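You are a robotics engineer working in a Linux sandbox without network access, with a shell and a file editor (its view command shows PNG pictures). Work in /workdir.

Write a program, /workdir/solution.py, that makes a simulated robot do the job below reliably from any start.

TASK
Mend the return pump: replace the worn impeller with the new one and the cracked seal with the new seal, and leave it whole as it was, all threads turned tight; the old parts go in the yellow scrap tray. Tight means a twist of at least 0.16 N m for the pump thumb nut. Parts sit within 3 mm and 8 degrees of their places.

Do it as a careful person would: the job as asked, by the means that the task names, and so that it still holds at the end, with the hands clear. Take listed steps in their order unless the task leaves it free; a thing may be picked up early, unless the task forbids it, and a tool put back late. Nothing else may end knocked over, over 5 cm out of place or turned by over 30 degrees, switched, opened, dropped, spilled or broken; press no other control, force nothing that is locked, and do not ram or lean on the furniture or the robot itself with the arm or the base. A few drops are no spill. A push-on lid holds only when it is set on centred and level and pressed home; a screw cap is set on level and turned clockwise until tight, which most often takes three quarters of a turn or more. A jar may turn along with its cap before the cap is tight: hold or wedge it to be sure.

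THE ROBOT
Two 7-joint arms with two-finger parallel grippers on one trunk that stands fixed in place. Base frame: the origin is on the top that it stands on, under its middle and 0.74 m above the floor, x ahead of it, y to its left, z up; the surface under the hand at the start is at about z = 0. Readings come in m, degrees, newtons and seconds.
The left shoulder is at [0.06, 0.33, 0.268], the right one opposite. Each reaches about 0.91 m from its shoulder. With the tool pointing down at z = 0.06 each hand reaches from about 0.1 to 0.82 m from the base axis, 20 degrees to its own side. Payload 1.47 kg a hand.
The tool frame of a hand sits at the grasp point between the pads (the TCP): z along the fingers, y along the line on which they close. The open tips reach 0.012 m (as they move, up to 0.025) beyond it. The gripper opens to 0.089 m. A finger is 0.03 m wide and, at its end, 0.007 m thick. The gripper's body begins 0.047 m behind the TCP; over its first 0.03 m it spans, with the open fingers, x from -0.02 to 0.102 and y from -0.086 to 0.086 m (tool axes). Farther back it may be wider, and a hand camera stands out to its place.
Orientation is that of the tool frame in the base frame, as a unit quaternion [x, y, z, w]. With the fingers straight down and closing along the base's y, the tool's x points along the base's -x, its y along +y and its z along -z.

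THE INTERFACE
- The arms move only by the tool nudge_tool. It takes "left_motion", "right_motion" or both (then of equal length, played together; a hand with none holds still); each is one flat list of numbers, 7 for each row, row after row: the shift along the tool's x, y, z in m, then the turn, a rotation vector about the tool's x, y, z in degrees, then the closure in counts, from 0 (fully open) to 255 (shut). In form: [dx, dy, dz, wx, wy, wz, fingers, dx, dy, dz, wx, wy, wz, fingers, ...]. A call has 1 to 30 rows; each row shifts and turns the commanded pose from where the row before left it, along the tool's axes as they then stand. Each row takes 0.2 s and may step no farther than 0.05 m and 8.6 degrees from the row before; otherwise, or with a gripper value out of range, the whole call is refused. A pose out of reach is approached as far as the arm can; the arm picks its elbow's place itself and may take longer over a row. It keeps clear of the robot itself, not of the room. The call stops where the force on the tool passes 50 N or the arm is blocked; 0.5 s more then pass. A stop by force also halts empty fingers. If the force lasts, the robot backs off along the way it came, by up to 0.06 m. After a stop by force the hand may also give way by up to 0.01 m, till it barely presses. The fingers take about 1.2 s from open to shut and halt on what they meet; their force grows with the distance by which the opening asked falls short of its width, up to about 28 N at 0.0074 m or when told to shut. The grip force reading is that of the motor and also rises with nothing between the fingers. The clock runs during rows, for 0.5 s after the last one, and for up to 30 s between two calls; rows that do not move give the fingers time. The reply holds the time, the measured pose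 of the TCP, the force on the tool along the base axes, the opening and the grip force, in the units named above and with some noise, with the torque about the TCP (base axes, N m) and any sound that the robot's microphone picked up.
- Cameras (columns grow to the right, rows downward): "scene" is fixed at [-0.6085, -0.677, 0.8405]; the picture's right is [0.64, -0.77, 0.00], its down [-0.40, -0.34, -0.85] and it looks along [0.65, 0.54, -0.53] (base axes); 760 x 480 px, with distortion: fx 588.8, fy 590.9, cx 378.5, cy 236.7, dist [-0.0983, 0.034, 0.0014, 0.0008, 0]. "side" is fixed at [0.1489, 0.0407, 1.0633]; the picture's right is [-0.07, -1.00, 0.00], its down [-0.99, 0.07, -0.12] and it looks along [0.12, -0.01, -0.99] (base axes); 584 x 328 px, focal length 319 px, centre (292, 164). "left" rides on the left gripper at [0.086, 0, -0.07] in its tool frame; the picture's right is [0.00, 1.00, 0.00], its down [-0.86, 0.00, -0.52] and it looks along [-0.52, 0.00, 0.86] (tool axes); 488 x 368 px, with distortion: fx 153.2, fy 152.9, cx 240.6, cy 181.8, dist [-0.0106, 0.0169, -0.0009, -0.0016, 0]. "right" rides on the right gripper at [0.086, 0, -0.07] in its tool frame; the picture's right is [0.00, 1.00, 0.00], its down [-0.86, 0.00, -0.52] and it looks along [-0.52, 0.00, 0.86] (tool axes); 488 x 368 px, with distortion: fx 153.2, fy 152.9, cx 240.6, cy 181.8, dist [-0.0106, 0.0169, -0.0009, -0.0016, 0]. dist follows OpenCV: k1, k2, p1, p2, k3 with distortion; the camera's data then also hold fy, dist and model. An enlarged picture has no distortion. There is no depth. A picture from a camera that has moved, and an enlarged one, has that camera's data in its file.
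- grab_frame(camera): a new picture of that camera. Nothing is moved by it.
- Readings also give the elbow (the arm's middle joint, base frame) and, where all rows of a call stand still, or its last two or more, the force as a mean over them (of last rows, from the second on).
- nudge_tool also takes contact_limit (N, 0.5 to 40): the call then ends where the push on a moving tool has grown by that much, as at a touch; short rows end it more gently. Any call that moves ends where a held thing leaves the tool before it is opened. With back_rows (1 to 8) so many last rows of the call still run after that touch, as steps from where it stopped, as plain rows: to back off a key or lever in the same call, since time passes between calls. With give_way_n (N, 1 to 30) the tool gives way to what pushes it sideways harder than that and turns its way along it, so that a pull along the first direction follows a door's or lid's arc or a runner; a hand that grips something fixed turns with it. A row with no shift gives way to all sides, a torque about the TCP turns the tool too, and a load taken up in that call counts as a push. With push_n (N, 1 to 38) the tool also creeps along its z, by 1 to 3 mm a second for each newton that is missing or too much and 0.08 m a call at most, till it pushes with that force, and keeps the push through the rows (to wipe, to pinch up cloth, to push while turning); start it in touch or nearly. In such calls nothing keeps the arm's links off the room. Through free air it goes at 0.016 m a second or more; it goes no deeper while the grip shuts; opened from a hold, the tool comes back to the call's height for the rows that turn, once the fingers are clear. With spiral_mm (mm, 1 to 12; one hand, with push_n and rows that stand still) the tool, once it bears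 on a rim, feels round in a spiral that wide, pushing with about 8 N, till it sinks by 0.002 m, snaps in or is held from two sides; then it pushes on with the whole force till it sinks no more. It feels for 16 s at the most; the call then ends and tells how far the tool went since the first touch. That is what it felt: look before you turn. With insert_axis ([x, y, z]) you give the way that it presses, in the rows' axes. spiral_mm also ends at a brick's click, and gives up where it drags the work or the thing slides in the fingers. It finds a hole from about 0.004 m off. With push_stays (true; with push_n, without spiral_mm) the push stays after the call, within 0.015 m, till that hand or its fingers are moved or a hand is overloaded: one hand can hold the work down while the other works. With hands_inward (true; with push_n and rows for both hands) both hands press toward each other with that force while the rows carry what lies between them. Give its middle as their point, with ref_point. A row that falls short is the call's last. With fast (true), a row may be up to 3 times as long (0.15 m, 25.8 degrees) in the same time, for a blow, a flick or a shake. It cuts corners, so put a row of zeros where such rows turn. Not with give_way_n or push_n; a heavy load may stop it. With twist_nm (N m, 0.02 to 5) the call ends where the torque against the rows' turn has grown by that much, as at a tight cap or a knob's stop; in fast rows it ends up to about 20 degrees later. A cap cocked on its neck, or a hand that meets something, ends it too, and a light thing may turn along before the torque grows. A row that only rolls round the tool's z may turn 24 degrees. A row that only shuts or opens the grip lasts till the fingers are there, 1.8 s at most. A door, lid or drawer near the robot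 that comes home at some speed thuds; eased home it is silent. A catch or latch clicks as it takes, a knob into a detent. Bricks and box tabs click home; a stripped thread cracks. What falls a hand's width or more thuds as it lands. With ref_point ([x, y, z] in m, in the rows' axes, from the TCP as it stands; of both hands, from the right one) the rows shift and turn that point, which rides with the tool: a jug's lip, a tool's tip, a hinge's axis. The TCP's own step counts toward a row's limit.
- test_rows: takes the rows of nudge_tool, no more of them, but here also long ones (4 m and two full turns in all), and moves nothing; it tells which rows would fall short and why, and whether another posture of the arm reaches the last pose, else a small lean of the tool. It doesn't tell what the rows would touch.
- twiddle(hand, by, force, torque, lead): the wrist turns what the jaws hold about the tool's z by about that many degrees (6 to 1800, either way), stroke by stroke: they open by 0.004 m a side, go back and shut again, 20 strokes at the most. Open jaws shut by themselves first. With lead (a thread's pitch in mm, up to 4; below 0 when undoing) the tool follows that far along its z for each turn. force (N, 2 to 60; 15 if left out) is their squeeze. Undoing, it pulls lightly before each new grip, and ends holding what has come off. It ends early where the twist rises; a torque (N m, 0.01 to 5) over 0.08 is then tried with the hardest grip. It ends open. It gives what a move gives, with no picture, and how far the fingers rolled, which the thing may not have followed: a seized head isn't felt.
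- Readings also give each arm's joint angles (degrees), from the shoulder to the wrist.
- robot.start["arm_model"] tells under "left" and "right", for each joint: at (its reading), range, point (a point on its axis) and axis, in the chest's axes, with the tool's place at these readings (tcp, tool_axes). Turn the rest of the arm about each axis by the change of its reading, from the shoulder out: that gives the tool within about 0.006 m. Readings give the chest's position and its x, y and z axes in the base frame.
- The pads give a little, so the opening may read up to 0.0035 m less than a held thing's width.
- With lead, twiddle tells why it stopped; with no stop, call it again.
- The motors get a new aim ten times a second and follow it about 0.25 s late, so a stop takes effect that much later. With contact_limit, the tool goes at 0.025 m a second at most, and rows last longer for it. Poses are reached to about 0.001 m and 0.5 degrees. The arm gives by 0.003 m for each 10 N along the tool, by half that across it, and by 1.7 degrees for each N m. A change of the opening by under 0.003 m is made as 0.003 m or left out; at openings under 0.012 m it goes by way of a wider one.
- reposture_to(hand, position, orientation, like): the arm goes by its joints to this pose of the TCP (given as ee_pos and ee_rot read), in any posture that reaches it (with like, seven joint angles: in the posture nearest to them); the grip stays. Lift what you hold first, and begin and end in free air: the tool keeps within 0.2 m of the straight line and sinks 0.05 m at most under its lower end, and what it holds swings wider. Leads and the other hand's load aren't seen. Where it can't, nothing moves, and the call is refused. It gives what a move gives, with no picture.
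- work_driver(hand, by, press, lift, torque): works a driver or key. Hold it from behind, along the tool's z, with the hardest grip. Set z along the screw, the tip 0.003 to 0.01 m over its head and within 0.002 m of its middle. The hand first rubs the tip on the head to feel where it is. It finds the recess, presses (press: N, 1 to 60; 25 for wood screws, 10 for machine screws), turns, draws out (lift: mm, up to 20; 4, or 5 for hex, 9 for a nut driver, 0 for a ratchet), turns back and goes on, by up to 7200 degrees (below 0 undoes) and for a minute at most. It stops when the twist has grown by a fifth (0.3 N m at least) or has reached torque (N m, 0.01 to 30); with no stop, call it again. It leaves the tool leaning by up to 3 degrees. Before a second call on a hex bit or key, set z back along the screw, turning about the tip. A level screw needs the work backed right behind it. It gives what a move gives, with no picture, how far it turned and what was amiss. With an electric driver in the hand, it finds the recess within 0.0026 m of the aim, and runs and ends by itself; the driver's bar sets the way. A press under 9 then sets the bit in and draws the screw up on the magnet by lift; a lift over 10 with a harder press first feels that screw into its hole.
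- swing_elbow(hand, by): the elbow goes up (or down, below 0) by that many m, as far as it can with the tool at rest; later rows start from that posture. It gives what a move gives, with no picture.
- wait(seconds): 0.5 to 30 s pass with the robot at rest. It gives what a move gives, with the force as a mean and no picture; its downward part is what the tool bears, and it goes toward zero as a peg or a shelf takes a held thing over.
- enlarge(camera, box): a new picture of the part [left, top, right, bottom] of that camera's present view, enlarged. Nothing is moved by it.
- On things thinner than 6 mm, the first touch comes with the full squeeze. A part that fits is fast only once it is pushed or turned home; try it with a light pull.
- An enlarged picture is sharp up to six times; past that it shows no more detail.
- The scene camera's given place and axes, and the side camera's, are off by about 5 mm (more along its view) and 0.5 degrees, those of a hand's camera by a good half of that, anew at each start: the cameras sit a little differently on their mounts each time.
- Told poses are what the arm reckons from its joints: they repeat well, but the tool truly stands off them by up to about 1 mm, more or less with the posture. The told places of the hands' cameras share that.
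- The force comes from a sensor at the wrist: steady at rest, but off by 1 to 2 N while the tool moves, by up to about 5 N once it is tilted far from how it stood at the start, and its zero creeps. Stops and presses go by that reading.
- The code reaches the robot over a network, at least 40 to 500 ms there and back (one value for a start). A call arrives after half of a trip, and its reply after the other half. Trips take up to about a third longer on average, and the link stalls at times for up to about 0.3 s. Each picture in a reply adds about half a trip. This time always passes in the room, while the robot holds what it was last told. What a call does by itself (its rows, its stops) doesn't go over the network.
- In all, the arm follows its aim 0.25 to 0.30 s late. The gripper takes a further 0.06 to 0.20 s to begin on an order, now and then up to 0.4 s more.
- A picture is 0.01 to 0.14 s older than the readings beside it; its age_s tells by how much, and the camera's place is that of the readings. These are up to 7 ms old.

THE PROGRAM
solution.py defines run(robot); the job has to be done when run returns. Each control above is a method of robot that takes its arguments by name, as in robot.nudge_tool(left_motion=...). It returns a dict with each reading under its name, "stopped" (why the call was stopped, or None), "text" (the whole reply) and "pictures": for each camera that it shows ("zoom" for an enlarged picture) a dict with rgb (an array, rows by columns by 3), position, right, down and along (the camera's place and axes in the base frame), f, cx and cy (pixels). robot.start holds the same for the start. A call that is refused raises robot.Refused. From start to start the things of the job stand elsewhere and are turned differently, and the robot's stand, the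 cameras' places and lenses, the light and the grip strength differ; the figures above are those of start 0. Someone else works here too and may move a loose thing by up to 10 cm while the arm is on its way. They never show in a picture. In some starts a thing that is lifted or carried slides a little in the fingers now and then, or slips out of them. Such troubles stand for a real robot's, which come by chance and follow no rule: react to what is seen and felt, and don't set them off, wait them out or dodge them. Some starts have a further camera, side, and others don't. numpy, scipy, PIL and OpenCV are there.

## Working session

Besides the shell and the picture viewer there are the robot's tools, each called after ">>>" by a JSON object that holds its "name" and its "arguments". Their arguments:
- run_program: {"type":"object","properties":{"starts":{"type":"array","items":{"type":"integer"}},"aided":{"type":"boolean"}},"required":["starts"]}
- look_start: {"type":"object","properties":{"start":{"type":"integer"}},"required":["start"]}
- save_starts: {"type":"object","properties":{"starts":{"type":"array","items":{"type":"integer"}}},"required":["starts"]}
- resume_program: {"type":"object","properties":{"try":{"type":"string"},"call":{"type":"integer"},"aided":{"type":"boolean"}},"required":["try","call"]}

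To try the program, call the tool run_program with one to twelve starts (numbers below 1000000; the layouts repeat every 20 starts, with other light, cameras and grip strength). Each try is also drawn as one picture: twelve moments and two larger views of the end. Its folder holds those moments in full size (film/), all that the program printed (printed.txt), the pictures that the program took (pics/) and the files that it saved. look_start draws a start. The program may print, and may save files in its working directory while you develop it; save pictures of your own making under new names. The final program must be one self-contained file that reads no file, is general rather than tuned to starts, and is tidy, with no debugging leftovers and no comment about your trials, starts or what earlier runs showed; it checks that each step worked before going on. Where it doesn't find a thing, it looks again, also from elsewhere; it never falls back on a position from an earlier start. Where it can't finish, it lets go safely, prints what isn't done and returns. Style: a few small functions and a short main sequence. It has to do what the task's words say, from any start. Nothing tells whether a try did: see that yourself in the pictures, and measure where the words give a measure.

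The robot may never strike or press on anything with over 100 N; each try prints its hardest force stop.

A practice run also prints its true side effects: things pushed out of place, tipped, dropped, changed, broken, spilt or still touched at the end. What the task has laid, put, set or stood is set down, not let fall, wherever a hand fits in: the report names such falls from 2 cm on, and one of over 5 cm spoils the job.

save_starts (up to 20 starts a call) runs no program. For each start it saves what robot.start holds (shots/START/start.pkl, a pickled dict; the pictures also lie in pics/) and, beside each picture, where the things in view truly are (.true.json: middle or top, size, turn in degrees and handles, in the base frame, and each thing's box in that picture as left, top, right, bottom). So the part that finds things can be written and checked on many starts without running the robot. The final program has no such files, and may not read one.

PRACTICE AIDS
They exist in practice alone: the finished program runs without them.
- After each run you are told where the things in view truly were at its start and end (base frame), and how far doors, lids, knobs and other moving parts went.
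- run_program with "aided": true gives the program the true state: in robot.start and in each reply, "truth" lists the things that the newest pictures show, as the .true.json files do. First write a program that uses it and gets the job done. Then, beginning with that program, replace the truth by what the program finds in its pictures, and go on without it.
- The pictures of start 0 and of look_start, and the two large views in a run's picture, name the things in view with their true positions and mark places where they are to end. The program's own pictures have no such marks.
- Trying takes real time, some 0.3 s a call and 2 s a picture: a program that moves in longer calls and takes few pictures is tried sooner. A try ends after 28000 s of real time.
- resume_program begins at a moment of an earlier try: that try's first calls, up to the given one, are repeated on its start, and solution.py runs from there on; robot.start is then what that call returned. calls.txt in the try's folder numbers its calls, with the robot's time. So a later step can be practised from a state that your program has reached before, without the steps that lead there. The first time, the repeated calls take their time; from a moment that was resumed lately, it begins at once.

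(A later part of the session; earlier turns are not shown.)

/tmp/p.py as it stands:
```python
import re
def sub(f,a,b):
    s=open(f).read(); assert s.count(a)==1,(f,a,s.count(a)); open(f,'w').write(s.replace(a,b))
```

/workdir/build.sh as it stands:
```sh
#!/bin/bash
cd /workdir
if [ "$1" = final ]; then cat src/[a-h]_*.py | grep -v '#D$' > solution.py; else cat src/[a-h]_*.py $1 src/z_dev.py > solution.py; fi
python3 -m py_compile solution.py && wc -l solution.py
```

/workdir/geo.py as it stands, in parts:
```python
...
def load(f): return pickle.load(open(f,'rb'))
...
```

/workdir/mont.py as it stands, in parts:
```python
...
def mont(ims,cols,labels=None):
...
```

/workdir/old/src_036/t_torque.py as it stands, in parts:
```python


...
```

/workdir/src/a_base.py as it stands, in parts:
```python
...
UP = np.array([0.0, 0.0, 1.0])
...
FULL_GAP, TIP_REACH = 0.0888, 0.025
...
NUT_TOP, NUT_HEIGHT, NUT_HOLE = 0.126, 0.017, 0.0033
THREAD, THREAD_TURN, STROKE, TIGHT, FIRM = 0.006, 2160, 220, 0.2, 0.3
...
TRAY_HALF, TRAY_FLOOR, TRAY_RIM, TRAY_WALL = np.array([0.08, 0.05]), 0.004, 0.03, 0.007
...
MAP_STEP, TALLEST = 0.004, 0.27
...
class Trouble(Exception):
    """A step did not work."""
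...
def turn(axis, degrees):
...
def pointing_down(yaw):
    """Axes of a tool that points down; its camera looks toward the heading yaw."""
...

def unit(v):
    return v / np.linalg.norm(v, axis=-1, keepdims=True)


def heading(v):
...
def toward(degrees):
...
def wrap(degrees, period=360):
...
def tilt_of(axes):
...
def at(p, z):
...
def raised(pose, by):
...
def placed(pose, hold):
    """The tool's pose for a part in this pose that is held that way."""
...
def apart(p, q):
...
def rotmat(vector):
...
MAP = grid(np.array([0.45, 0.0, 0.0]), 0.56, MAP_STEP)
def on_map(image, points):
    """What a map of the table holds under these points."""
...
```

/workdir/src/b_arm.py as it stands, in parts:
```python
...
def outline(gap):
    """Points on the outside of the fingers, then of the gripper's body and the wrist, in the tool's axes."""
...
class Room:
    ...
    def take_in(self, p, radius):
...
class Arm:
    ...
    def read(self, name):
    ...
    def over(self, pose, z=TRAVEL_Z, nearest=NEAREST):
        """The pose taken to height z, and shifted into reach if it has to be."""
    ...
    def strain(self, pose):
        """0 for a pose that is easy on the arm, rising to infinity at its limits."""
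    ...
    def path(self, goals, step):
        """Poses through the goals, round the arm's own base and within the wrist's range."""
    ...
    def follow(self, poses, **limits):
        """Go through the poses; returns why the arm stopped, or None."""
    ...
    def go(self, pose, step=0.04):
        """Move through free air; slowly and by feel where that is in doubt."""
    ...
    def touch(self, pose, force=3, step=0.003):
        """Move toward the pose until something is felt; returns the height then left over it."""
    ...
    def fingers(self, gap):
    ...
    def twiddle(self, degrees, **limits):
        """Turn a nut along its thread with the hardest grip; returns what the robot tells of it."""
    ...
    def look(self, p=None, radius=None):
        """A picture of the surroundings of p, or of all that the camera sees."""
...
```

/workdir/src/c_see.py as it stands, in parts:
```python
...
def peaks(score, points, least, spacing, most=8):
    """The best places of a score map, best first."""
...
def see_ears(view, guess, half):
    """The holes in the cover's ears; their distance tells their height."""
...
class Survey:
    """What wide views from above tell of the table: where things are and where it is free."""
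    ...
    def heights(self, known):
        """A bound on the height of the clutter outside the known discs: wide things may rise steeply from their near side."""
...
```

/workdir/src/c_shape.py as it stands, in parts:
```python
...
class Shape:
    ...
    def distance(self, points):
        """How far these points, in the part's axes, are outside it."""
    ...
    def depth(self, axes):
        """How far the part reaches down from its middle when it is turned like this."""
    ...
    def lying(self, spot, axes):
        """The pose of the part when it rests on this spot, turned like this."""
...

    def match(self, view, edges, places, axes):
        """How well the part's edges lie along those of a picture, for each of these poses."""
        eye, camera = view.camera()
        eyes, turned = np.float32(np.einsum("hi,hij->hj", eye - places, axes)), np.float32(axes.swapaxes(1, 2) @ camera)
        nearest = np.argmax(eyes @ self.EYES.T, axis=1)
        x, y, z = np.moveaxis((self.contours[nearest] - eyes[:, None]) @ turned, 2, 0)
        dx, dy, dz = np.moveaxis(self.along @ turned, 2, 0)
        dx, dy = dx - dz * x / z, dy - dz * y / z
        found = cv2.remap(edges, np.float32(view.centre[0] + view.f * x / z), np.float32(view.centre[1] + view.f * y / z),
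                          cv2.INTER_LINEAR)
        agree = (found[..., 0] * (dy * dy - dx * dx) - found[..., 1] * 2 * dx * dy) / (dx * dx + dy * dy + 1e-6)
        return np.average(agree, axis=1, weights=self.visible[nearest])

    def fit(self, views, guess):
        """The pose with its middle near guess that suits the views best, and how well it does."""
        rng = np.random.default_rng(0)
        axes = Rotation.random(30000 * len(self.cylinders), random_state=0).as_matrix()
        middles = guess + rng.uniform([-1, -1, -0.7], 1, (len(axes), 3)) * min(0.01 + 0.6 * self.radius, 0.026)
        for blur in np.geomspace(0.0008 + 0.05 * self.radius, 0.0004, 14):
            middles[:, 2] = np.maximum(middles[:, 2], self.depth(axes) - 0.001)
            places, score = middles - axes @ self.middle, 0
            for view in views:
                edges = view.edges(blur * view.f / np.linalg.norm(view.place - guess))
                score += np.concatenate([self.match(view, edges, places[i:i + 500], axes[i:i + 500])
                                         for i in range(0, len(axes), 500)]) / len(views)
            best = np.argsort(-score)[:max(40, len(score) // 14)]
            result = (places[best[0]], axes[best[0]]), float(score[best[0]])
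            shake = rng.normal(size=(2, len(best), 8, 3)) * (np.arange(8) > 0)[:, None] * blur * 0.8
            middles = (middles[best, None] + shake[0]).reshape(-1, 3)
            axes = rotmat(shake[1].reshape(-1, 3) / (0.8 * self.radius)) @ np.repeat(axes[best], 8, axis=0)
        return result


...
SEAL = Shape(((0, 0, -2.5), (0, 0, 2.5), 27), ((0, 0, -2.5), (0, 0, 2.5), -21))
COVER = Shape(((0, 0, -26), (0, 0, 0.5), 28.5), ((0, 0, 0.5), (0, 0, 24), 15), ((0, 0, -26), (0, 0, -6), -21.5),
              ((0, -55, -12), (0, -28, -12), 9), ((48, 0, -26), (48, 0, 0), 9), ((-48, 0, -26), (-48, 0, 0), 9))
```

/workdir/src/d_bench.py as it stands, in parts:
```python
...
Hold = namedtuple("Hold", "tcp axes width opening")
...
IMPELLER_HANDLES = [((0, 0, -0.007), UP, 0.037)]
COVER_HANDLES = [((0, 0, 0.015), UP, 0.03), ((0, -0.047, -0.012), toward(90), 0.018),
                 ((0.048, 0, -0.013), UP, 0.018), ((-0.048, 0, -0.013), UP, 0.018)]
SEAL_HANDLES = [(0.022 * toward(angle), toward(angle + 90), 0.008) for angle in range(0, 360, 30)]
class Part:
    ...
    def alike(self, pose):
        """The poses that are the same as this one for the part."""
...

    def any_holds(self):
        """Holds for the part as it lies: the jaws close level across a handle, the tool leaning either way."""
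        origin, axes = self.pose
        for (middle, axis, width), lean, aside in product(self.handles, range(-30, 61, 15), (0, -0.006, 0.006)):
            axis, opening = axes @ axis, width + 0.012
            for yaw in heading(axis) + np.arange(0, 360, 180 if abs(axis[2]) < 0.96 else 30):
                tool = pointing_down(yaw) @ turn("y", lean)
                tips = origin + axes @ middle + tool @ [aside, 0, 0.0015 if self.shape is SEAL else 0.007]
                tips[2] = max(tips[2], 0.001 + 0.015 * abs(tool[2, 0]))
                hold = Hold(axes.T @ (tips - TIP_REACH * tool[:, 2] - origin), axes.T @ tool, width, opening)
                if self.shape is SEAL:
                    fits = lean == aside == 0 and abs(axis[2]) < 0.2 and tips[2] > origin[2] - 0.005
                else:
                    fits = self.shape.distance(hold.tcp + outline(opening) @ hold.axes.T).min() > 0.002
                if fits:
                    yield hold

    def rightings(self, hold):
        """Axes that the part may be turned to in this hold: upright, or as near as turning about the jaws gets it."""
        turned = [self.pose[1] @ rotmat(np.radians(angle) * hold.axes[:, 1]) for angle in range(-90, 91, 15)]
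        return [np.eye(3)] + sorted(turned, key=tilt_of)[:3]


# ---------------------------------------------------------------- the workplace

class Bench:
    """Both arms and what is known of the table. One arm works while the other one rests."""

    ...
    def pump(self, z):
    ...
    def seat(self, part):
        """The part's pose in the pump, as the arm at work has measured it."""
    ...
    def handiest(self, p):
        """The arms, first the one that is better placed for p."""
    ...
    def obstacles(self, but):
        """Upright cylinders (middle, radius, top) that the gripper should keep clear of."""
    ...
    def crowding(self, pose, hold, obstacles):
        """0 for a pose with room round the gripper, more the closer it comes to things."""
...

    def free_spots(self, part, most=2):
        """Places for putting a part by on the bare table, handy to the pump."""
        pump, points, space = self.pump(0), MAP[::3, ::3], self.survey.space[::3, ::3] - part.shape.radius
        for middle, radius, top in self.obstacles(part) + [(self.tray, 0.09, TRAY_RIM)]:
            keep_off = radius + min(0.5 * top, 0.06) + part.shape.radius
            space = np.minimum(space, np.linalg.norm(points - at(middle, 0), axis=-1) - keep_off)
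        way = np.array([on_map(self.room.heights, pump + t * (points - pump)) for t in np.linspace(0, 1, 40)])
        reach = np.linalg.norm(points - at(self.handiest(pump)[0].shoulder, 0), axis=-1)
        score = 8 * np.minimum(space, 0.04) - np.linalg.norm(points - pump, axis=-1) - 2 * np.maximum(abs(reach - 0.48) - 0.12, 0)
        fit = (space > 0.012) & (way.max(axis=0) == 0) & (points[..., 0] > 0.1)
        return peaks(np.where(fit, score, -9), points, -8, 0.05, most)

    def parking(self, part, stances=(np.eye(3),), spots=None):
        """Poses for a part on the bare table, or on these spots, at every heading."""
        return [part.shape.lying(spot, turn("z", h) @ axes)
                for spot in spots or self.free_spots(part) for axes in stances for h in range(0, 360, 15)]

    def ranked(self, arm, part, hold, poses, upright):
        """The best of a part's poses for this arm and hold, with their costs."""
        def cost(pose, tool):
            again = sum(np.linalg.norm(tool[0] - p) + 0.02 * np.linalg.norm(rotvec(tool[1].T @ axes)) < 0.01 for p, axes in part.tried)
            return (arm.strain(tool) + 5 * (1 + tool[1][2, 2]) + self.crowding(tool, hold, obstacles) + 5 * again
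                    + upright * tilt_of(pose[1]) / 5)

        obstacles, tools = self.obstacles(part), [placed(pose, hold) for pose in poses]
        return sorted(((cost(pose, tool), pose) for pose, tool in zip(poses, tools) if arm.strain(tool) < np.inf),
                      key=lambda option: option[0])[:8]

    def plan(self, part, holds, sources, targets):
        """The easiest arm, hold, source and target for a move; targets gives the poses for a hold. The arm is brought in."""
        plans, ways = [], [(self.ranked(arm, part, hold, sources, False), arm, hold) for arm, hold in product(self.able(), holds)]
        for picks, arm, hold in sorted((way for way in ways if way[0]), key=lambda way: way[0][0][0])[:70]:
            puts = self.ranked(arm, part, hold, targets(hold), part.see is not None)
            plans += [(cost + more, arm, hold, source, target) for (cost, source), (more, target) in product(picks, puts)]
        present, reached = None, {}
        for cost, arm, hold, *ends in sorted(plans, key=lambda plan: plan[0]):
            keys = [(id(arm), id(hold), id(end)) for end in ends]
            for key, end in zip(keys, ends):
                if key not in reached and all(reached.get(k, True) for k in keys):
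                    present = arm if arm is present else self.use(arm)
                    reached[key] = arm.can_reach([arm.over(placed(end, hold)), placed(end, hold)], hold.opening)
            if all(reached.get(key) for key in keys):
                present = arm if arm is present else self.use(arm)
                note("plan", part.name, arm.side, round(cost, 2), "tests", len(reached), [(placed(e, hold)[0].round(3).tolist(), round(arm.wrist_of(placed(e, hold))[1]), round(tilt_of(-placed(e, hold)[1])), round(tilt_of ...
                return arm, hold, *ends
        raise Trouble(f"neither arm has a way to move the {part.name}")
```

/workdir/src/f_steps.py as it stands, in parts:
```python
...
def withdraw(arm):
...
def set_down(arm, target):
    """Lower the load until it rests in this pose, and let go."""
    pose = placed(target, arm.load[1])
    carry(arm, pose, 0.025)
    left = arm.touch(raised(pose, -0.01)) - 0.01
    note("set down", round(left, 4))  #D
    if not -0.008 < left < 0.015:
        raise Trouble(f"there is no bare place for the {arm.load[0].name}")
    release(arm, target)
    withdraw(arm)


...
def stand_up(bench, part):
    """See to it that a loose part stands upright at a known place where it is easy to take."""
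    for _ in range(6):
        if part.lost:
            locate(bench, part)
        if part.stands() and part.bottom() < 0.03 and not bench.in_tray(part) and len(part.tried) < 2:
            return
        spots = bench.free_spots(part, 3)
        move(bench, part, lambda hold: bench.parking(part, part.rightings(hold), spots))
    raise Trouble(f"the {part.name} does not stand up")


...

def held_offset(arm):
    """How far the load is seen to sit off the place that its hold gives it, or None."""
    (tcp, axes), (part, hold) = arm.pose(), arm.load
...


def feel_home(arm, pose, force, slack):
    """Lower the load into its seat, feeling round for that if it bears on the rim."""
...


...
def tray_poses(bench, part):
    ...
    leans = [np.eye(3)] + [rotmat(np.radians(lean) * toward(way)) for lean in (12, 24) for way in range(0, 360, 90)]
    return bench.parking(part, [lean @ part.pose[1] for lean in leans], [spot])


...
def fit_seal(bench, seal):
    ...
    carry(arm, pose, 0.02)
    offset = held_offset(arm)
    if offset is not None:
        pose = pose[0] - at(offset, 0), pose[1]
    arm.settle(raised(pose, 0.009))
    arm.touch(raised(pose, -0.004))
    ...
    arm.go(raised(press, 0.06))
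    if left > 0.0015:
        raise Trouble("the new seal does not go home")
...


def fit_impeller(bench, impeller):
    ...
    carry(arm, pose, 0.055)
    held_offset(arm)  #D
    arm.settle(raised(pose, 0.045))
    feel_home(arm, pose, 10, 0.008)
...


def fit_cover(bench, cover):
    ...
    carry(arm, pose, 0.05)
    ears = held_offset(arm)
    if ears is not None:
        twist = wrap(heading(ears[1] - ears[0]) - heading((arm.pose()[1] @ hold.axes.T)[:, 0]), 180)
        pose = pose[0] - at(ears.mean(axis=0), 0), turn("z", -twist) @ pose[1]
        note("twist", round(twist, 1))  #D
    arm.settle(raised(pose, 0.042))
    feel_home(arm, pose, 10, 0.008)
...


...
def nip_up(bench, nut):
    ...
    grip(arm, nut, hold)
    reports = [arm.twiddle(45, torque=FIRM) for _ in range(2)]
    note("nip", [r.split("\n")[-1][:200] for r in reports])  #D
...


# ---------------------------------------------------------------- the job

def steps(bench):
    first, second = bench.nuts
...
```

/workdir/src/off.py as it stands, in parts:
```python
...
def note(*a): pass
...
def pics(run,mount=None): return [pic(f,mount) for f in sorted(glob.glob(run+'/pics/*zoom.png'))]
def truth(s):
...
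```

View /workdir/v/c.png

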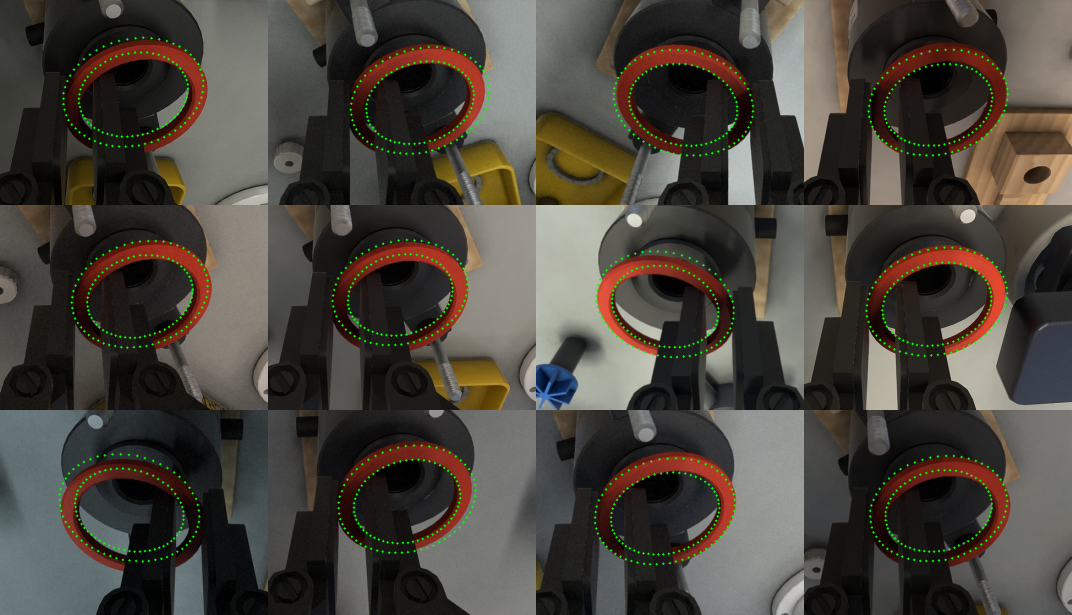

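```bash
cd /workdir; cat > /tmp/e.py <<'E'
exec(open('/tmp/p.py').read())
A,B,C,S,D,E_,F='src/a_base.py src/b_arm.py src/c_see.py src/c_shape.py src/d_bench.py src/e_find.py src/f_steps.py'.split()
s=open(F).read(); a=s.index('def held_offset'); b=s.index('def feel_home'); s=s[:a]+s[b:]
s=s.replace('    held_offset(arm)  #D\n','')
open(F,'w').write(s)
sub(F,'''    offset = held_offset(arm)
    if offset is not None:
        pose = pose[0] - at(offset, 0), pose[1]
''','')
sub(F,'if left > 0.0015:','if left > 0.0007:')
sub(F,'''    ears = held_offset(arm)
    if ears is not None:
        twist = wrap(heading(ears[1] - ears[0]) - heading((arm.pose()[1] @ hold.axes.T)[:, 0]), 180)
        pose = pose[0] - at(ears.mean(axis=0), 0), turn("z", -twist) @ pose[1]
        note("twist", round(twist, 1))  #D
''','''    axes = arm.pose()[1] @ hold.axes.T
    expected = arm.pose()[0] - axes @ hold.tcp
    ears = see_ears(arm.look(expected, 0.07), expected, 0.012)
    if ears is not None:
        twist = wrap(heading(ears[1] - ears[0]) - heading(axes[:, 0]), 180)
        pose = pose[0] - at(ears.mean(axis=0) - expected, 0), turn("z", -twist) @ pose[1]
        note("held cover", ((ears.mean(axis=0) - expected) * 1000).round(1), "twist", round(twist, 1))  #D
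''')
s=open(F).read(); a=s.index('    reports = [arm.twiddle(45'); b=s.index('\n\n# ---------------------------------------------------------------- the job')
s=s[:a]+'''    tight = any("torque asked" in arm.twiddle(30, torque=torque) for torque in (FIRM, FIRM, FIRM, TIGHT))
    arm.fingers(hold.opening)
    withdraw(arm)
    if not tight:
        raise Trouble("a thumb nut does not come tight")
'''+s[b:]
open(F,'w').write(s)
sub(F,'''    left = arm.touch(raised(pose, -0.01)) - 0.01
    note("set down", round(left, 4))  #D
    if not -0.008 < left < 0.015:''','''    left = arm.touch(raised(pose, -0.016)) - 0.016
    note("set down", round(left, 4))  #D
    if not -0.014 < left < 0.015:''')
sub(S,'self.depth(axes) - 0.001)','self.depth(axes) - 0.16 * self.radius)')
sub(D,'''COVER_HANDLES = [((0, 0, 0.015), UP, 0.03), ((0, -0.047, -0.012), toward(90), 0.018),
''','''COVER_HANDLES = [((0, 0, 0.015), UP, 0.03), ((0, 0, -0.013), UP, 0.057),
''')
s=open(D).read(); a=s.index('    def any_holds'); b=s.index('\n\n# ---------------------------------------------------------------- the workplace')
s=s[:a]+'''    def any_holds(self):
        """Holds for the part as it lies: the jaws close across a handle, the tool leaning either way."""
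        origin, axes = self.pose
        for (middle, axis, width), spin, lean, aside in product(
                self.handles, range(0, 360, 30), range(-30, 61, 15), (0, -0.006, 0.006)):
            jaws = rotmat(np.radians(spin) * axes @ axis) @ toward(heading(axes @ axis) + 90)
            tool = leaning(heading(jaws) - 90, np.degrees(np.arcsin(np.clip(-jaws[2], -1, 1))), lean)
            tips = origin + axes @ middle + tool @ [aside, 0, 0.0015 if self.shape is SEAL else 0.007]
            tips[2] = max(tips[2], 0.001 + 0.015 * abs(tool[2, 0]) + (width / 2 + 0.013) * abs(jaws[2]))
            hold = Hold(axes.T @ (tips - TIP_REACH * tool[:, 2] - origin), axes.T @ tool, width, width + 0.012)
            if self.shape is SEAL:
                fits = lean == aside == 0 and abs(jaws[2]) + abs((axes @ axis)[2]) < 0.2 and tips[2] > origin[2] - 0.005
            else:
                fits = (abs(jaws[2]) < 0.52 and np.linalg.norm(tips - origin - axes @ middle) < 0.012
                        and self.shape.distance(hold.tcp + outline(hold.opening) @ hold.axes.T).min() > 0.002)
            if fits:
                yield hold

    def rightings(self, hold):
        """Axes that the part may be set down with in this hold: upright, or as near to that as the hand can lean."""
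        def fits(axes):
            tcp, tool = placed(self.shape.lying(np.zeros(3), axes), hold)
            return tool[2, 2] < -0.45 and (tcp + outline(hold.opening) @ tool.T)[:, 2].min() > -0.003

        leaned = [leaning(0, tip, lean) @ hold.axes.T for tip in (0, -25, 25) for lean in range(-60, 61, 15)]
        return list(filter(fits, sorted([np.eye(3)] + leaned, key=tilt_of)))[:3]
'''+s[b:]
open(D,'w').write(s)
sub(A,'''def unit(v):''','''def leaning(yaw, sideways, lean):
    return pointing_down(yaw) @ turn("x", sideways) @ turn("y", lean)


def unit(v):''')
sub(D,'key=lambda way: way[0][0][0])[:70]:','key=lambda way: way[0][0][0])[:400]:')
# parking
sub(D,'''        for middle, radius, top in self.obstacles(part) + [(self.tray, 0.09, TRAY_RIM)]:
''','''        taken = [(self.tray, 0.09, TRAY_RIM)]
        if self.cover.seated and part is not self.cover:
            taken += [(spot, COVER.radius, 0) for spot in self.free_spots(self.cover, 1)]
        for middle, radius, top in self.obstacles(part) + taken:
''')
sub(D,'8 * np.minimum(space, 0.04)','4 * np.minimum(space, 0.03)')
sub(D,'''plans += [(cost + more, arm, hold, source, target) for (cost, source), (more, target) in product(picks, puts)]''',
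'''plans += [(cost + more + 5 * apart(source[0], target[0]), arm, hold, source, target)
                      for (cost, source), (more, target) in product(picks, puts)]''')
E
python3 /tmp/e.py; cat > src/o_park.py <<'E'
import os; os.environ['PARTS']='a_base b_arm c_see c_shape d_bench'
exec(open('/workdir/src/off.py').read())
import pickle
class R: pass
def bench_of(run):
    s=int(run.split('start')[1]); r=R(); r.start=pickle.load(open(f'/workdir/shots/{s%20}/start.pkl','rb')); b=Bench(r)
    b.survey=Survey(pics(run)[:4],None)
    th={t['name']:t for f in glob.glob(f'/workdir/shots/{s%20}/pics/*.true.json') for t in json.load(open(f))['things']}
    c=lambda n:np.array(th[n].get('centre',th[n].get('top')))
    T=truth(s); b.studs=np.array([at(p,NUT_TOP) for p in T['pump thumb nut']]); found=[c('new seal'),c('new impeller'),c('svc scrap')]
    b.room.heights=b.survey.heights(list(zip([b.pump(0)]+found,(0.12,0.15,0.06,0.13))))
    for p in found: b.room.take_in(p,0.02)
    b.room.take_in(b.pump(0),0.17)
    b.new_seal.pose,b.new_impeller.pose=(found[0],np.eye(3)),(at(found[1],0.052),np.eye(3)); b.tray=found[2]; b.tray_along=toward(th['svc scrap']['yaw'])
    for part in (*b.nuts,b.cover,b.old_impeller,b.old_seal): part.pose,part.seated=b.seat(part),True
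    b.use=lambda arm,p=None:arm
    for a in b.arms: a.can_reach=lambda *x:True
    return b
if __name__=='__main__':
  ims=[];lab=[]
  for run in sys.argv[1:]:
    b=bench_of(run); S=b.survey
    im=np.zeros(S.clutter.shape+(3,),np.uint8); im[...,2]=S.clutter*110; im[...,1]=b.room.heights/0.27*155; out=[]
    for part in (*b.nuts,b.cover):
        arm,hold,src,tgt=b.plan(part,part.holds,part.alike(b.seat(part)),lambda _:b.parking(part))
        part.pose,part.seated=tgt,False; out.append((arm.side[0],round(apart(tgt[0],b.pump(0)),2),round(b.crowding(placed(tgt,hold),hold,b.obstacles(part)),1),round(arm.strain(placed(tgt,hold)),1)))
        for q in tgt[0]+part.shape.rim@tgt[1].T:
            u=((q-MAP[0,0])/MAP_STEP).astype(int); im[u[0],u[1]]=255
    print(run[5:],out); ims.append(im[::-1,::-1][50:]); lab.append(run.split('start')[1])
  cv2.imwrite('/workdir/v/h.png',mont(ims,5,lab))
E
python3 src/o_park.py runs/036* runs/032_start{0,1,5,8,10,12,13,15,19}
```

```text
036_start11 [('l', 0.14, 0.1, 0.0), ('r', 0.14, 0.1, 0.0), ('r', 0.2, 0.0, 0.0)]
036_start14 [('l', 0.14, 0.1, 0.0), ('r', 0.14, 0.1, 0.0), ('r', 0.47, 0.0, 0.0)]
036_start16 [('r', 0.14, 1.3, 0.0), ('r', 0.14, 0.1, 0.0), ('r', 0.33, 0.0, 0.0)]
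036_start17 [('r', 0.14, 0.1, 0.0), ('r', 0.14, 0.1, 0.0), ('r', 0.16, 0.0, 0.0)]
036_start18 [('r', 0.14, 0.1, 0.0), ('r', 0.14, 0.1, 0.0), ('r', 0.18, 0.0, 0.0)]
036_start19 [('l', 0.14, 0.1, 0.0), ('r', 0.14, 0.1, 0.0), ('l', 0.18, 0.0, 0.0)]
036_start2 [('l', 0.14, 0.1, 0.0), ('r', 0.18, 0.1, 0.0), ('l', 0.17, 0.0, 0.0)]
036_start3 [('r', 0.14, 0.1, 0.0), ('r', 0.14, 0.1, 0.0), ('r', 0.17, 0.0, 0.0)]
036_start6 [('l', 0.14, 0.1, 0.0), ('l', 0.16, 0.1, 0.0), ('l', 0.18, 0.0, 0.0)]
036_start7 [('r', 0.14, 0.1, 0.0), ('r', 0.16, 0.1, 0.0), ('r', 0.17, 0.0, 0.0)]
036_start9 [('l', 0.14, 0.1, 0.0), ('r', 0.14, 0.1, 0.0), ('r', 0.53, 17.2, 0.9)]
032_start0 [('l', 0.14, 0.1, 0.0), ('r', 0.15, 0.1, 0.0), ('l', 0.17, 0.0, 0.0)]
032_start1 [('r', 0.14, 0.1, 0.0), ('r', 0.15, 0.1, 0.0), ('r', 0.17, 0.0, 0.0)]
032_start5 [('r', 0.14, 0.1, 0.0), ('r', 0.13, 0.1, 0.0), ('r', 0.18, 0.0, 0.0)]
032_start8 [('l', 0.16, 0.4, 0.3), ('r', 0.13, 0.1, 0.0), ('l', 0.5, 18.3, 0.4)]
032_start10 [('l', 0.14, 0.1, 0.0), ('r', 0.15, 0.1, 0.0), ('l', 0.18, 0.0, 0.0)]
032_start12 [('l', 0.14, 0.1, 0.0), ('l', 0.16, 0.1, 0.0), ('l', 0.18, 0.0, 0.0)]
032_start13 [('l', 0.15, 0.1, 0.0), ('l', 0.14, 0.1, 0.0), ('l', 0.18, 0.0, 0.0)]
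032_start15 [('r', 0.17, 0.1, 0.0), ('r', 0.13, 0.1, 0.0), ('r', 0.17, 0.0, 0.0)]
032_start19 [('l', 0.14, 0.1, 0.0), ('r', 0.14, 0.1, 0.0), ('r', 0.18, 0.0, 0.0)]
```

View /workdir/v/h.png

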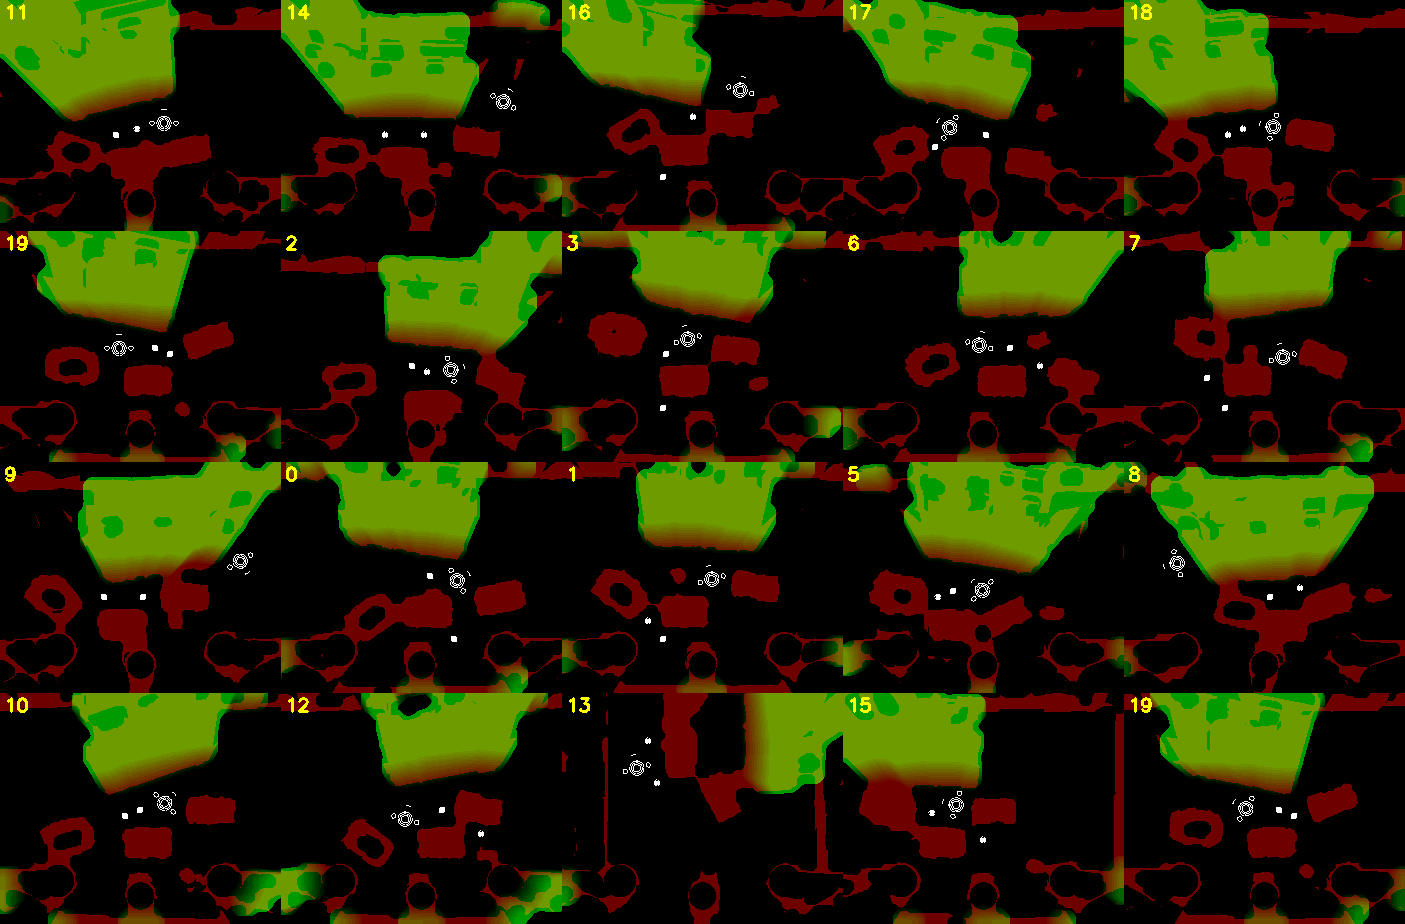

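```bash
cd /workdir; cat > /tmp/e.py <<'E'
exec(open('/tmp/p.py').read())
D='src/d_bench.py'; F='src/f_steps.py'
s=open(D).read(); a=s.index('    def free_spots'); b=s.index('    def parking')
s=s[:a]+'''    def free_spots(self, part, most=4):
        """Places for putting a part by on the bare table, handy to the pump; the cover has the first choice."""
        pump, points, space = self.pump(0), MAP[::2, ::2], self.survey.space[::2, ::2]
        taken = [(self.tray, 0.085, 0)]
        if self.cover.seated and part is not self.cover:
            taken += [(spot, COVER.radius + 0.015, 0) for spot in self.free_spots(self.cover, 1)]
        for middle, radius, top in self.obstacles(part) + taken:
            space = np.minimum(space, np.linalg.norm(points - at(middle, 0), axis=-1) - radius - min(0.4 * top, 0.045))
        space = space - max(part.shape.radius - 0.004, 0.024)
        way = np.array([on_map(self.room.heights, pump + t * (points - pump)) for t in np.linspace(0, 1, 40)])
        reach = np.linalg.norm(points - at(self.handiest(pump)[0].shoulder, 0), axis=-1)
        score = 4 * np.minimum(space, 0.025) - np.linalg.norm(points - pump, axis=-1) - 2 * np.maximum(abs(reach - 0.48) - 0.12, 0)
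        fit = (space > 0) & (way.max(axis=0) == 0) & (points[..., 0] > 0.14)
        return peaks(np.where(fit, score, -9), points, -8, 0.04 + part.shape.radius, most)

'''+s[b:]
open(D,'w').write(s)
s=open(F).read().replace('bench.free_spots(part, 3)','bench.free_spots(part)'); open(F,'w').write(s)
E
python3 /tmp/e.py;python3 src/o_park.py runs/036* runs/032_start{0,1,5,8,10,12,13,15,19}
```

```text
036_start11 [('l', 0.15, 0.1, 0.0), ('r', 0.18, 0.1, 0.0), ('r', 0.16, 0.0, 0.0)]
036_start14 [('r', 0.15, 0.1, 0.0), ('r', 0.14, 0.3, 0.0), ('r', 0.17, 0.0, 0.0)]
036_start16 [('l', 0.12, 0.1, 0.0), ('r', 0.15, 0.2, 0.0), ('l', 0.16, 0.0, 0.1)]
036_start17 [('r', 0.15, 0.1, 0.0), ('r', 0.13, 0.1, 0.0), ('r', 0.15, 0.0, 0.0)]
036_start18 [('r', 0.14, 0.1, 0.0), ('r', 0.15, 0.1, 0.0), ('r', 0.17, 0.0, 0.0)]
036_start19 [('l', 0.15, 0.1, 0.0), ('l', 0.15, 0.1, 0.0), ('l', 0.14, 0.0, 0.0)]
036_start2 [('l', 0.14, 0.1, 0.0), ('l', 0.16, 0.1, 0.0), ('l', 0.16, 0.0, 0.0)]
036_start3 [('r', 0.16, 0.1, 0.0), ('r', 0.15, 0.1, 0.0), ('r', 0.16, 0.0, 0.0)]
036_start6 [('l', 0.13, 0.1, 0.0), ('l', 0.16, 0.1, 0.0), ('l', 0.16, 0.0, 0.0)]
036_start7 [('r', 0.15, 0.1, 0.0), ('r', 0.12, 0.1, 0.0), ('r', 0.17, 0.0, 0.0)]
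036_start9 [('l', 0.14, 0.1, 0.0), ('r', 0.15, 0.1, 0.0), ('r', 0.14, 0.0, 0.0)]
032_start0 [('l', 0.15, 0.1, 0.0), ('r', 0.15, 0.1, 0.0), ('l', 0.16, 0.0, 0.0)]
032_start1 [('r', 0.15, 0.1, 0.0), ('r', 0.15, 0.1, 0.0), ('r', 0.16, 0.0, 0.0)]
032_start5 [('r', 0.14, 0.1, 0.0), ('r', 0.2, 0.1, 0.0), ('r', 0.17, 0.0, 0.0)]
032_start8 [('l', 0.22, 0.1, 0.1), ('l', 0.14, 1.3, 0.0), ('l', 0.15, 0.0, 0.0)]
032_start10 [('l', 0.15, 0.1, 0.0), ('r', 0.14, 0.1, 0.0), ('l', 0.16, 0.0, 0.0)]
032_start12 [('l', 0.16, 0.1, 0.0), ('l', 0.16, 0.1, 0.0), ('l', 0.16, 0.0, 0.0)]
032_start13 [('l', 0.15, 0.1, 0.0), ('l', 0.14, 0.1, 0.0), ('l', 0.16, 0.0, 0.0)]
032_start15 [('r', 0.15, 0.1, 0.0), ('r', 0.13, 0.1, 0.0), ('r', 0.16, 0.0, 0.0)]
032_start19 [('l', 0.15, 0.1, 0.0), ('r', 0.15, 0.1, 0.0), ('l', 0.14, 0.0, 0.0)]
```

View /workdir/v/h.png

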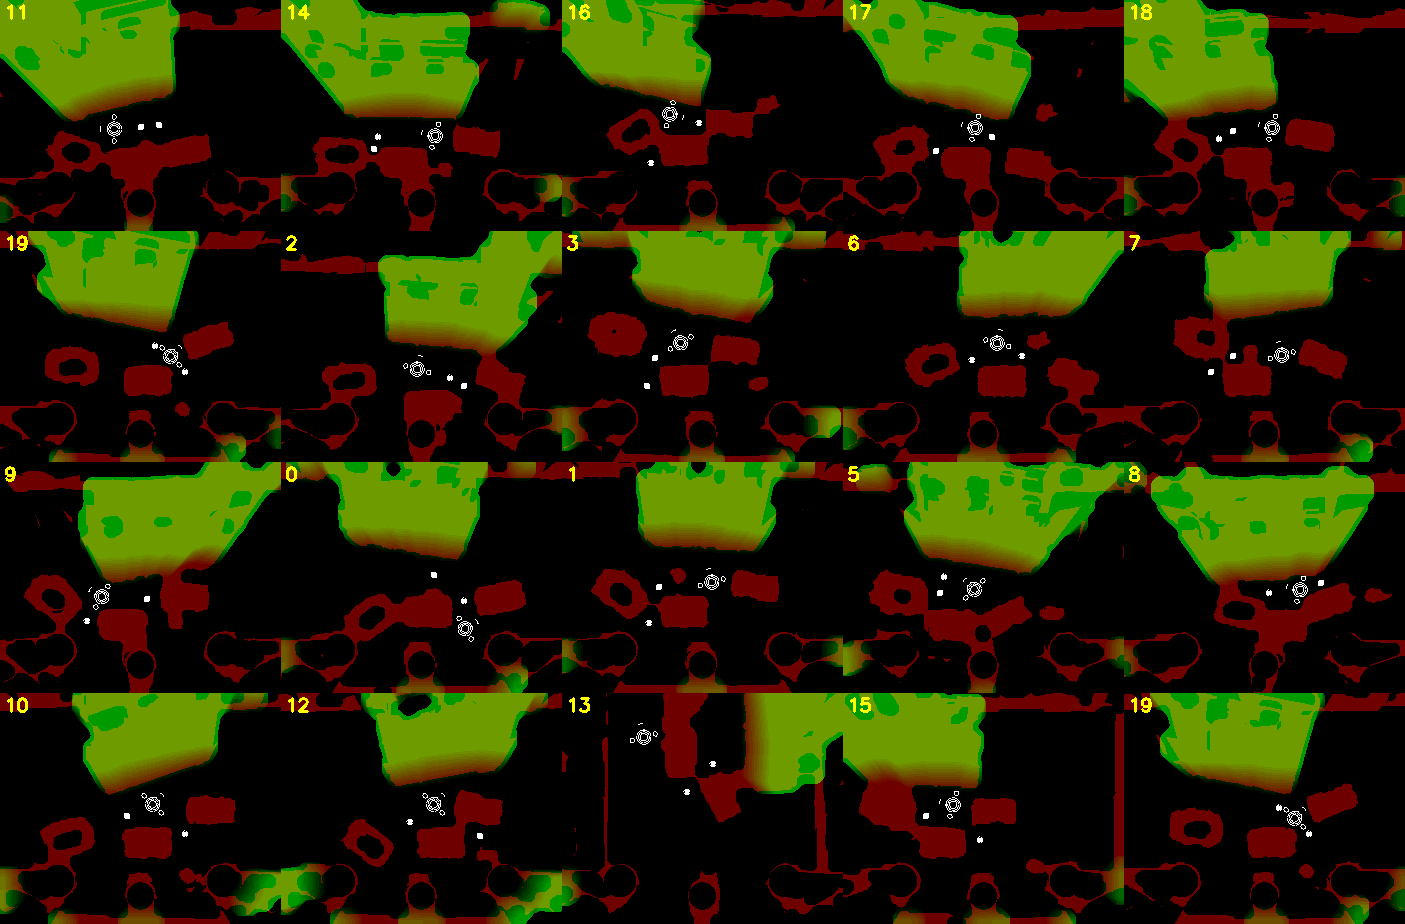

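```bash
cd /workdir; cat > /tmp/e.py <<'E'
exec(open('/tmp/p.py').read())
D='src/d_bench.py'; F='src/f_steps.py'
s=open(D).read(); a=s.index('    def parking'); b=s.index('    def ranked')
s=s[:a]+'''    def parking(self, part, stances=(np.eye(3),), spots=None):
        """Poses for a part on the bare table, turned so that it keeps clear of what stands there."""
        poses = part.shape.laid(spots or self.free_spots(part), stances)
        gaps = [min(on_map(self.survey.space, p + part.shape.rim @ axes.T).min(), 0.008) for p, axes in poses]
        return [pose for pose, gap in zip(poses, gaps) if gap == max(gaps)]

'''+s[b:]
open(D,'w').write(s)
sub('src/c_shape.py','''    def match(self''','''    def laid(self, spots, stances):
        """The poses on these spots, in these stances at every heading."""
        return [self.lying(spot, turn("z", way) @ axes) for spot, axes, way in product(spots, stances, range(0, 360, 15))]

    def match(self''')
sub(F,'bench.parking(part, [lean @ part.pose[1] for lean in leans], [spot])','part.shape.laid([spot], [lean @ part.pose[1] for lean in leans])')
E
python3 /tmp/e.py;python3 src/o_park.py runs/036_start{9,14,16,17} runs/032_start8; cat > src/o_right.py <<'E'
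src=open('/workdir/src/o_park.py').read().split("if __name__")[0]; exec(src)
import time
b=bench_of(sys.argv[1]); spot=b.free_spots(b.cover,1)[0]
for p in b.nuts+[b.cover]: p.pose,p.seated=None,False
cases={b.cover:[turn('x',180),turn('x',135),turn('x',-119),turn('y',150),turn('x',-90)@turn('z',24),turn('x',-110)@turn('z',24),turn('x',90)@turn('z',45)],
 b.nuts[0]:[turn('x',180),turn('x',90),turn('x',60)], b.new_impeller:[turn('x',180),turn('x',90),turn('x',77)], b.new_seal:[np.eye(3),turn('x',10)]}
for part,ax in cases.items():
  keep=part.pose
  for a in ax:
    for h in (0,100,220):
        t=time.time(); part.pose=part.shape.lying(spot,turn('z',h)@a); H=list(part.any_holds()); spots=b.free_spots(part)
        try:
            arm,hold,src,tgt=b.plan(part,H,[part.pose],lambda hold:b.parking(part,part.rightings(hold),spots))
            o=b.obstacles(part)
            print(part.name,round(tilt_of(a)),h,'holds',len(H),arm.side,'w',hold.width,[(round(tilt_of(-placed(e,hold)[1])),round(np.degrees(np.arcsin(placed(e,hold)[1][2,1]))),round(b.crowding(placed(e,hold),hold,o),1),round(arm.strain(placed(e,hold)),1)) for e in (src,tgt)],'->',round(tilt_of(tgt[1])),'t',round(time.time()-t))
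        except Trouble as e: print(part.name,round(tilt_of(a)),h,len(H),e)
  part.pose=keep
E
python3 src/o_right.py runs/036_start3
```

```text
036_start9 [('l', 0.14, 0.1, 0.0), ('r', 0.15, 0.1, 0.0), ('r', 0.14, 0.0, 0.0)]
036_start14 [('r', 0.15, 0.1, 0.0), ('r', 0.14, 0.3, 0.0), ('r', 0.17, 0.0, 0.0)]
036_start16 [('l', 0.12, 0.1, 0.0), ('r', 0.15, 0.2, 0.0), ('r', 0.15, 0.0, 0.0)]
036_start17 [('r', 0.15, 0.1, 0.0), ('r', 0.13, 0.1, 0.0), ('r', 0.16, 0.0, 0.0)]
032_start8 [('l', 0.22, 0.1, 0.1), ('l', 0.14, 1.3, 0.0), ('l', 0.15, 0.0, 0.1)]
cover 180 0 holds 92 left w 0.057 [(60, 0, 0.3, 0.4), (45, 0, 0.0, 0.0)] -> 75 t 8
cover 180 100 holds 92 left w 0.018 [(60, 0, 0.0, 0.6), (60, 0, 0.0, 0.0)] -> 60 t 8
cover 180 220 holds 92 left w 0.018 [(60, 0, 0.0, 0.6), (60, 0, 0.0, 0.0)] -> 60 t 8
cover 135 0 holds 4 right w 0.03 [(60, 0, 0.1, 0.1), (45, 0, 0.0, 0.1)] -> 30 t 0
cover 135 100 holds 4 left w 0.03 [(49, -21, 9.4, 0.9), (60, 0, 1.5, 0.0)] -> 34 t 0
cover 135 220 holds 4 right w 0.03 [(45, 0, 0.1, 0.7), (60, 0, 1.2, 0.4)] -> 30 t 0
cover 119 0 holds 3 left w 0.03 [(45, 0, 0.2, 0.4), (45, 0, 0.0, 0.0)] -> 29 t 0
cover 119 100 holds 3 right w 0.03 [(45, 0, 1.5, 0.1), (45, 0, 0.1, 0.1)] -> 29 t 1
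cover 119 220 holds 3 right w 0.03 [(30, 0, 0.2, 0.3), (45, 0, 0.0, 0.2)] -> 44 t 0
cover 150 0 holds 89 left w 0.018 [(33, -14, 0.0, 0.9), (60, 0, 0.0, 0.0)] -> 63 t 7
cover 150 100 holds 89 left w 0.018 [(60, 0, 0.0, 1.0), (60, 0, 0.5, 0.0)] -> 30 t 6
cover 150 220 holds 89 left w 0.018 [(60, 0, 0.2, 0.6), (60, 0, 0.5, 0.0)] -> 30 t 8
cover 90 0 holds 34 left w 0.03 [(45, 0, 0.0, 0.4), (45, 0, 0.1, 0.0)] -> 0 t 2
cover 90 100 holds 34 left w 0.03 [(52, -30, 0.8, 0.2), (45, 0, 0.1, 0.0)] -> 0 t 3
cover 90 220 holds 34 right w 0.03 [(30, 0, 0.5, 0.3), (45, 0, 0.0, 0.1)] -> 15 t 2
cover 110 0 holds 30 left w 0.03 [(60, 0, 0.2, 0.5), (45, 0, 0.1, 0.0)] -> 5 t 1
cover 110 100 holds 30 right w 0.03 [(60, 0, 2.6, 0.1), (45, 0, 0.1, 0.1)] -> 5 t 2
cover 110 220 holds 30 right w 0.03 [(30, 0, 1.1, 0.3), (45, 0, 0.0, 0.1)] -> 35 t 2
cover 90 0 holds 58 right w 0.03 [(60, 0, 0.0, 0.1), (30, 0, 0.0, 0.0)] -> 0 t 5
cover 90 100 holds 58 left w 0.018 [(41, 30, 0.0, 0.0), (45, 0, 0.0, 0.4)] -> 15 t 3
cover 90 220 holds 58 right w 0.03 [(30, 0, 0.0, 0.1), (60, 0, 0.0, 0.1)] -> 0 t 4
thumb nut 180 0 holds 240 right w 0.024 [(60, 0, 0.2, 0.1), (30, 0, 0.2, 0.0)] -> 90 t 20
thumb nut 180 100 holds 240 right w 0.024 [(60, 0, 0.2, 0.1), (30, 0, 0.2, 0.0)] -> 90 t 19
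thumb nut 180 220 holds 240 right w 0.024 [(60, 0, 0.2, 0.1), (30, 0, 0.2, 0.0)] -> 90 t 20
thumb nut 90 0 holds 54 right w 0.024 [(60, 0, 0.2, 0.1), (30, 0, 0.3, 0.0)] -> 0 t 5
thumb nut 90 100 holds 54 right w 0.024 [(30, 30, 0.2, 0.2), (60, 0, 0.1, 0.1)] -> 30 t 5
thumb nut 90 220 holds 54 right w 0.024 [(30, 0, 1.1, 0.1), (60, 0, 0.2, 0.2)] -> 0 t 4
thumb nut 60 0 holds 88 right w 0.024 [(30, 0, 0.2, 0.0), (30, 0, 0.1, 0.0)] -> 0 t 8
thumb nut 60 100 holds 88 left w 0.024 [(26, 26, 0.2, 0.0), (56, 0, 0.1, 0.4)] -> 0 t 7
thumb nut 60 220 holds 88 right w 0.024 [(30, 0, 0.2, 0.6), (30, 0, 0.1, 0.0)] -> 0 t 8
new impeller 180 0 holds 252 right w 0.037 [(60, 0, 0.2, 0.1), (30, 0, 0.0, 0.0)] -> 90 t 20
new impeller 180 100 holds 252 right w 0.037 [(60, 0, 0.2, 0.1), (30, 0, 0.0, 0.0)] -> 90 t 20
new impeller 180 220 holds 252 right w 0.037 [(60, 0, 0.2, 0.1), (30, 0, 0.0, 0.0)] -> 90 t 20
new impeller 90 0 holds 82 right w 0.037 [(60, 0, 0.0, 0.1), (30, 0, 0.0, 0.0)] -> 0 t 7
new impeller 90 100 holds 82 left w 0.037 [(15, 0, 0.0, 1.0), (45, 0, 0.0, 0.0)] -> 30 t 6
new impeller 90 220 holds 82 right w 0.037 [(30, 0, 0.6, 0.1), (60, 0, 0.1, 0.1)] -> 0 t 6
new impeller 77 0 holds 90 right w 0.037 [(45, 0, 0.0, 0.1), (32, 0, 0.0, 0.0)] -> 0 t 7
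new impeller 77 100 holds 90 left w 0.037 [(15, 0, 0.0, 1.0), (45, 0, 0.0, 0.0)] -> 17 t 7
new impeller 77 220 holds 90 right w 0.037 [(30, 0, 0.6, 0.1), (47, 0, 0.0, 0.0)] -> 0 t 7
new seal 0 0 holds 24 right w 0.008 [(0, 0, 0.2, 0.0), (0, 0, 0.2, 0.0)] -> 0 t 2
new seal 0 100 holds 24 right w 0.008 [(0, 0, 0.2, 0.0), (0, 0, 0.2, 0.0)] -> 0 t 2
new seal 0 220 holds 24 right w 0.008 [(0, 0, 0.2, 0.0), (0, 0, 0.2, 0.0)] -> 0 t 3
new seal 10 0 holds 22 left w 0.008 [(0, 0, 0.0, 0.0), (10, 10, 0.4, 0.0)] -> 0 t 2
new seal 10 100 holds 22 right w 0.008 [(0, 0, 0.0, 0.0), (10, 10, 0.4, 0.0)] -> 0 t 2
new seal 10 220 holds 22 left w 0.008 [(0, 0, 0.0, 0.0), (10, 0, 0.3, 0.0)] -> 0 t 2
```

```bash
cd /workdir; cat > src/t_drop.py <<'E'


_rng = None
_ODDS = {"cover": 0.45, "thumb nut": 0.12, "worn impeller": 0.25, "cracked seal": 0.25, "new seal": 0.2, "new impeller": 0.3}
_dropped = {}
def carry(arm, pose, height, _carry=carry):
    global _rng
    if _rng is None: _rng = np.random.default_rng(int(abs(arm.robot.start["pictures"]["scene"]["position"][0]) * 1e5) + 1) if "scene" in arm.robot.start.get("pictures", {}) else np.random.default_rng(1)
    part, hold = arm.load
    if _rng.random() < _ODDS[part.name] and part not in _dropped:
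        _dropped[part] = 1
        poses = arm.path([arm.over(pose)], 0.025)[0]
        k = int(_rng.integers(0, len(poses)))
        if k: arm.follow(poses[:k])
        rest = poses[k:k + 4]
        if part.name == "cover" and _rng.random() < 0.7:
            arm.go((arm.aim[0] + 0.03 * UP, arm.aim[1] @ turn("y", 45))); rest = [arm.aim]
        note("FORCED DROP", part.name, arm.aim[0].round(3))
        arm.gap_asked = hold.width + 0.02
        arm.follow(rest); arm.follow([arm.aim] * 3); arm.fingers(0)
        raise Trouble("dropped")
    return _carry(arm, pose, height)
E
cat src/t_drop.py src/t_torque.py > /tmp/hook.py; ./build.sh /tmp/hook.py; python3 - <<'E'
import pickle
d=pickle.load(open('/workdir/shots/3/start.pkl','rb')); print(d.keys(), d['pictures']['scene']['position'])
E
```

```text
1586 solution.py
dict_keys(['stopped', 'text', 'clock', 'left_ee_pos', 'left_ee_rot', 'left_force', 'left_moment', 'left_finger_gap', 'left_grasp_force', 'left_joint angles', 'left_elbow', 'right_ee_pos', 'right_ee_rot', 'right_force', 'right_moment', 'right_finger_gap', 'right_grasp_force', 'right_joint angles', 'right_elbow', 'chest position', 'chest axes', 'pictures', 'arm_model']) [0.3238 0.8271 0.6166]
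```

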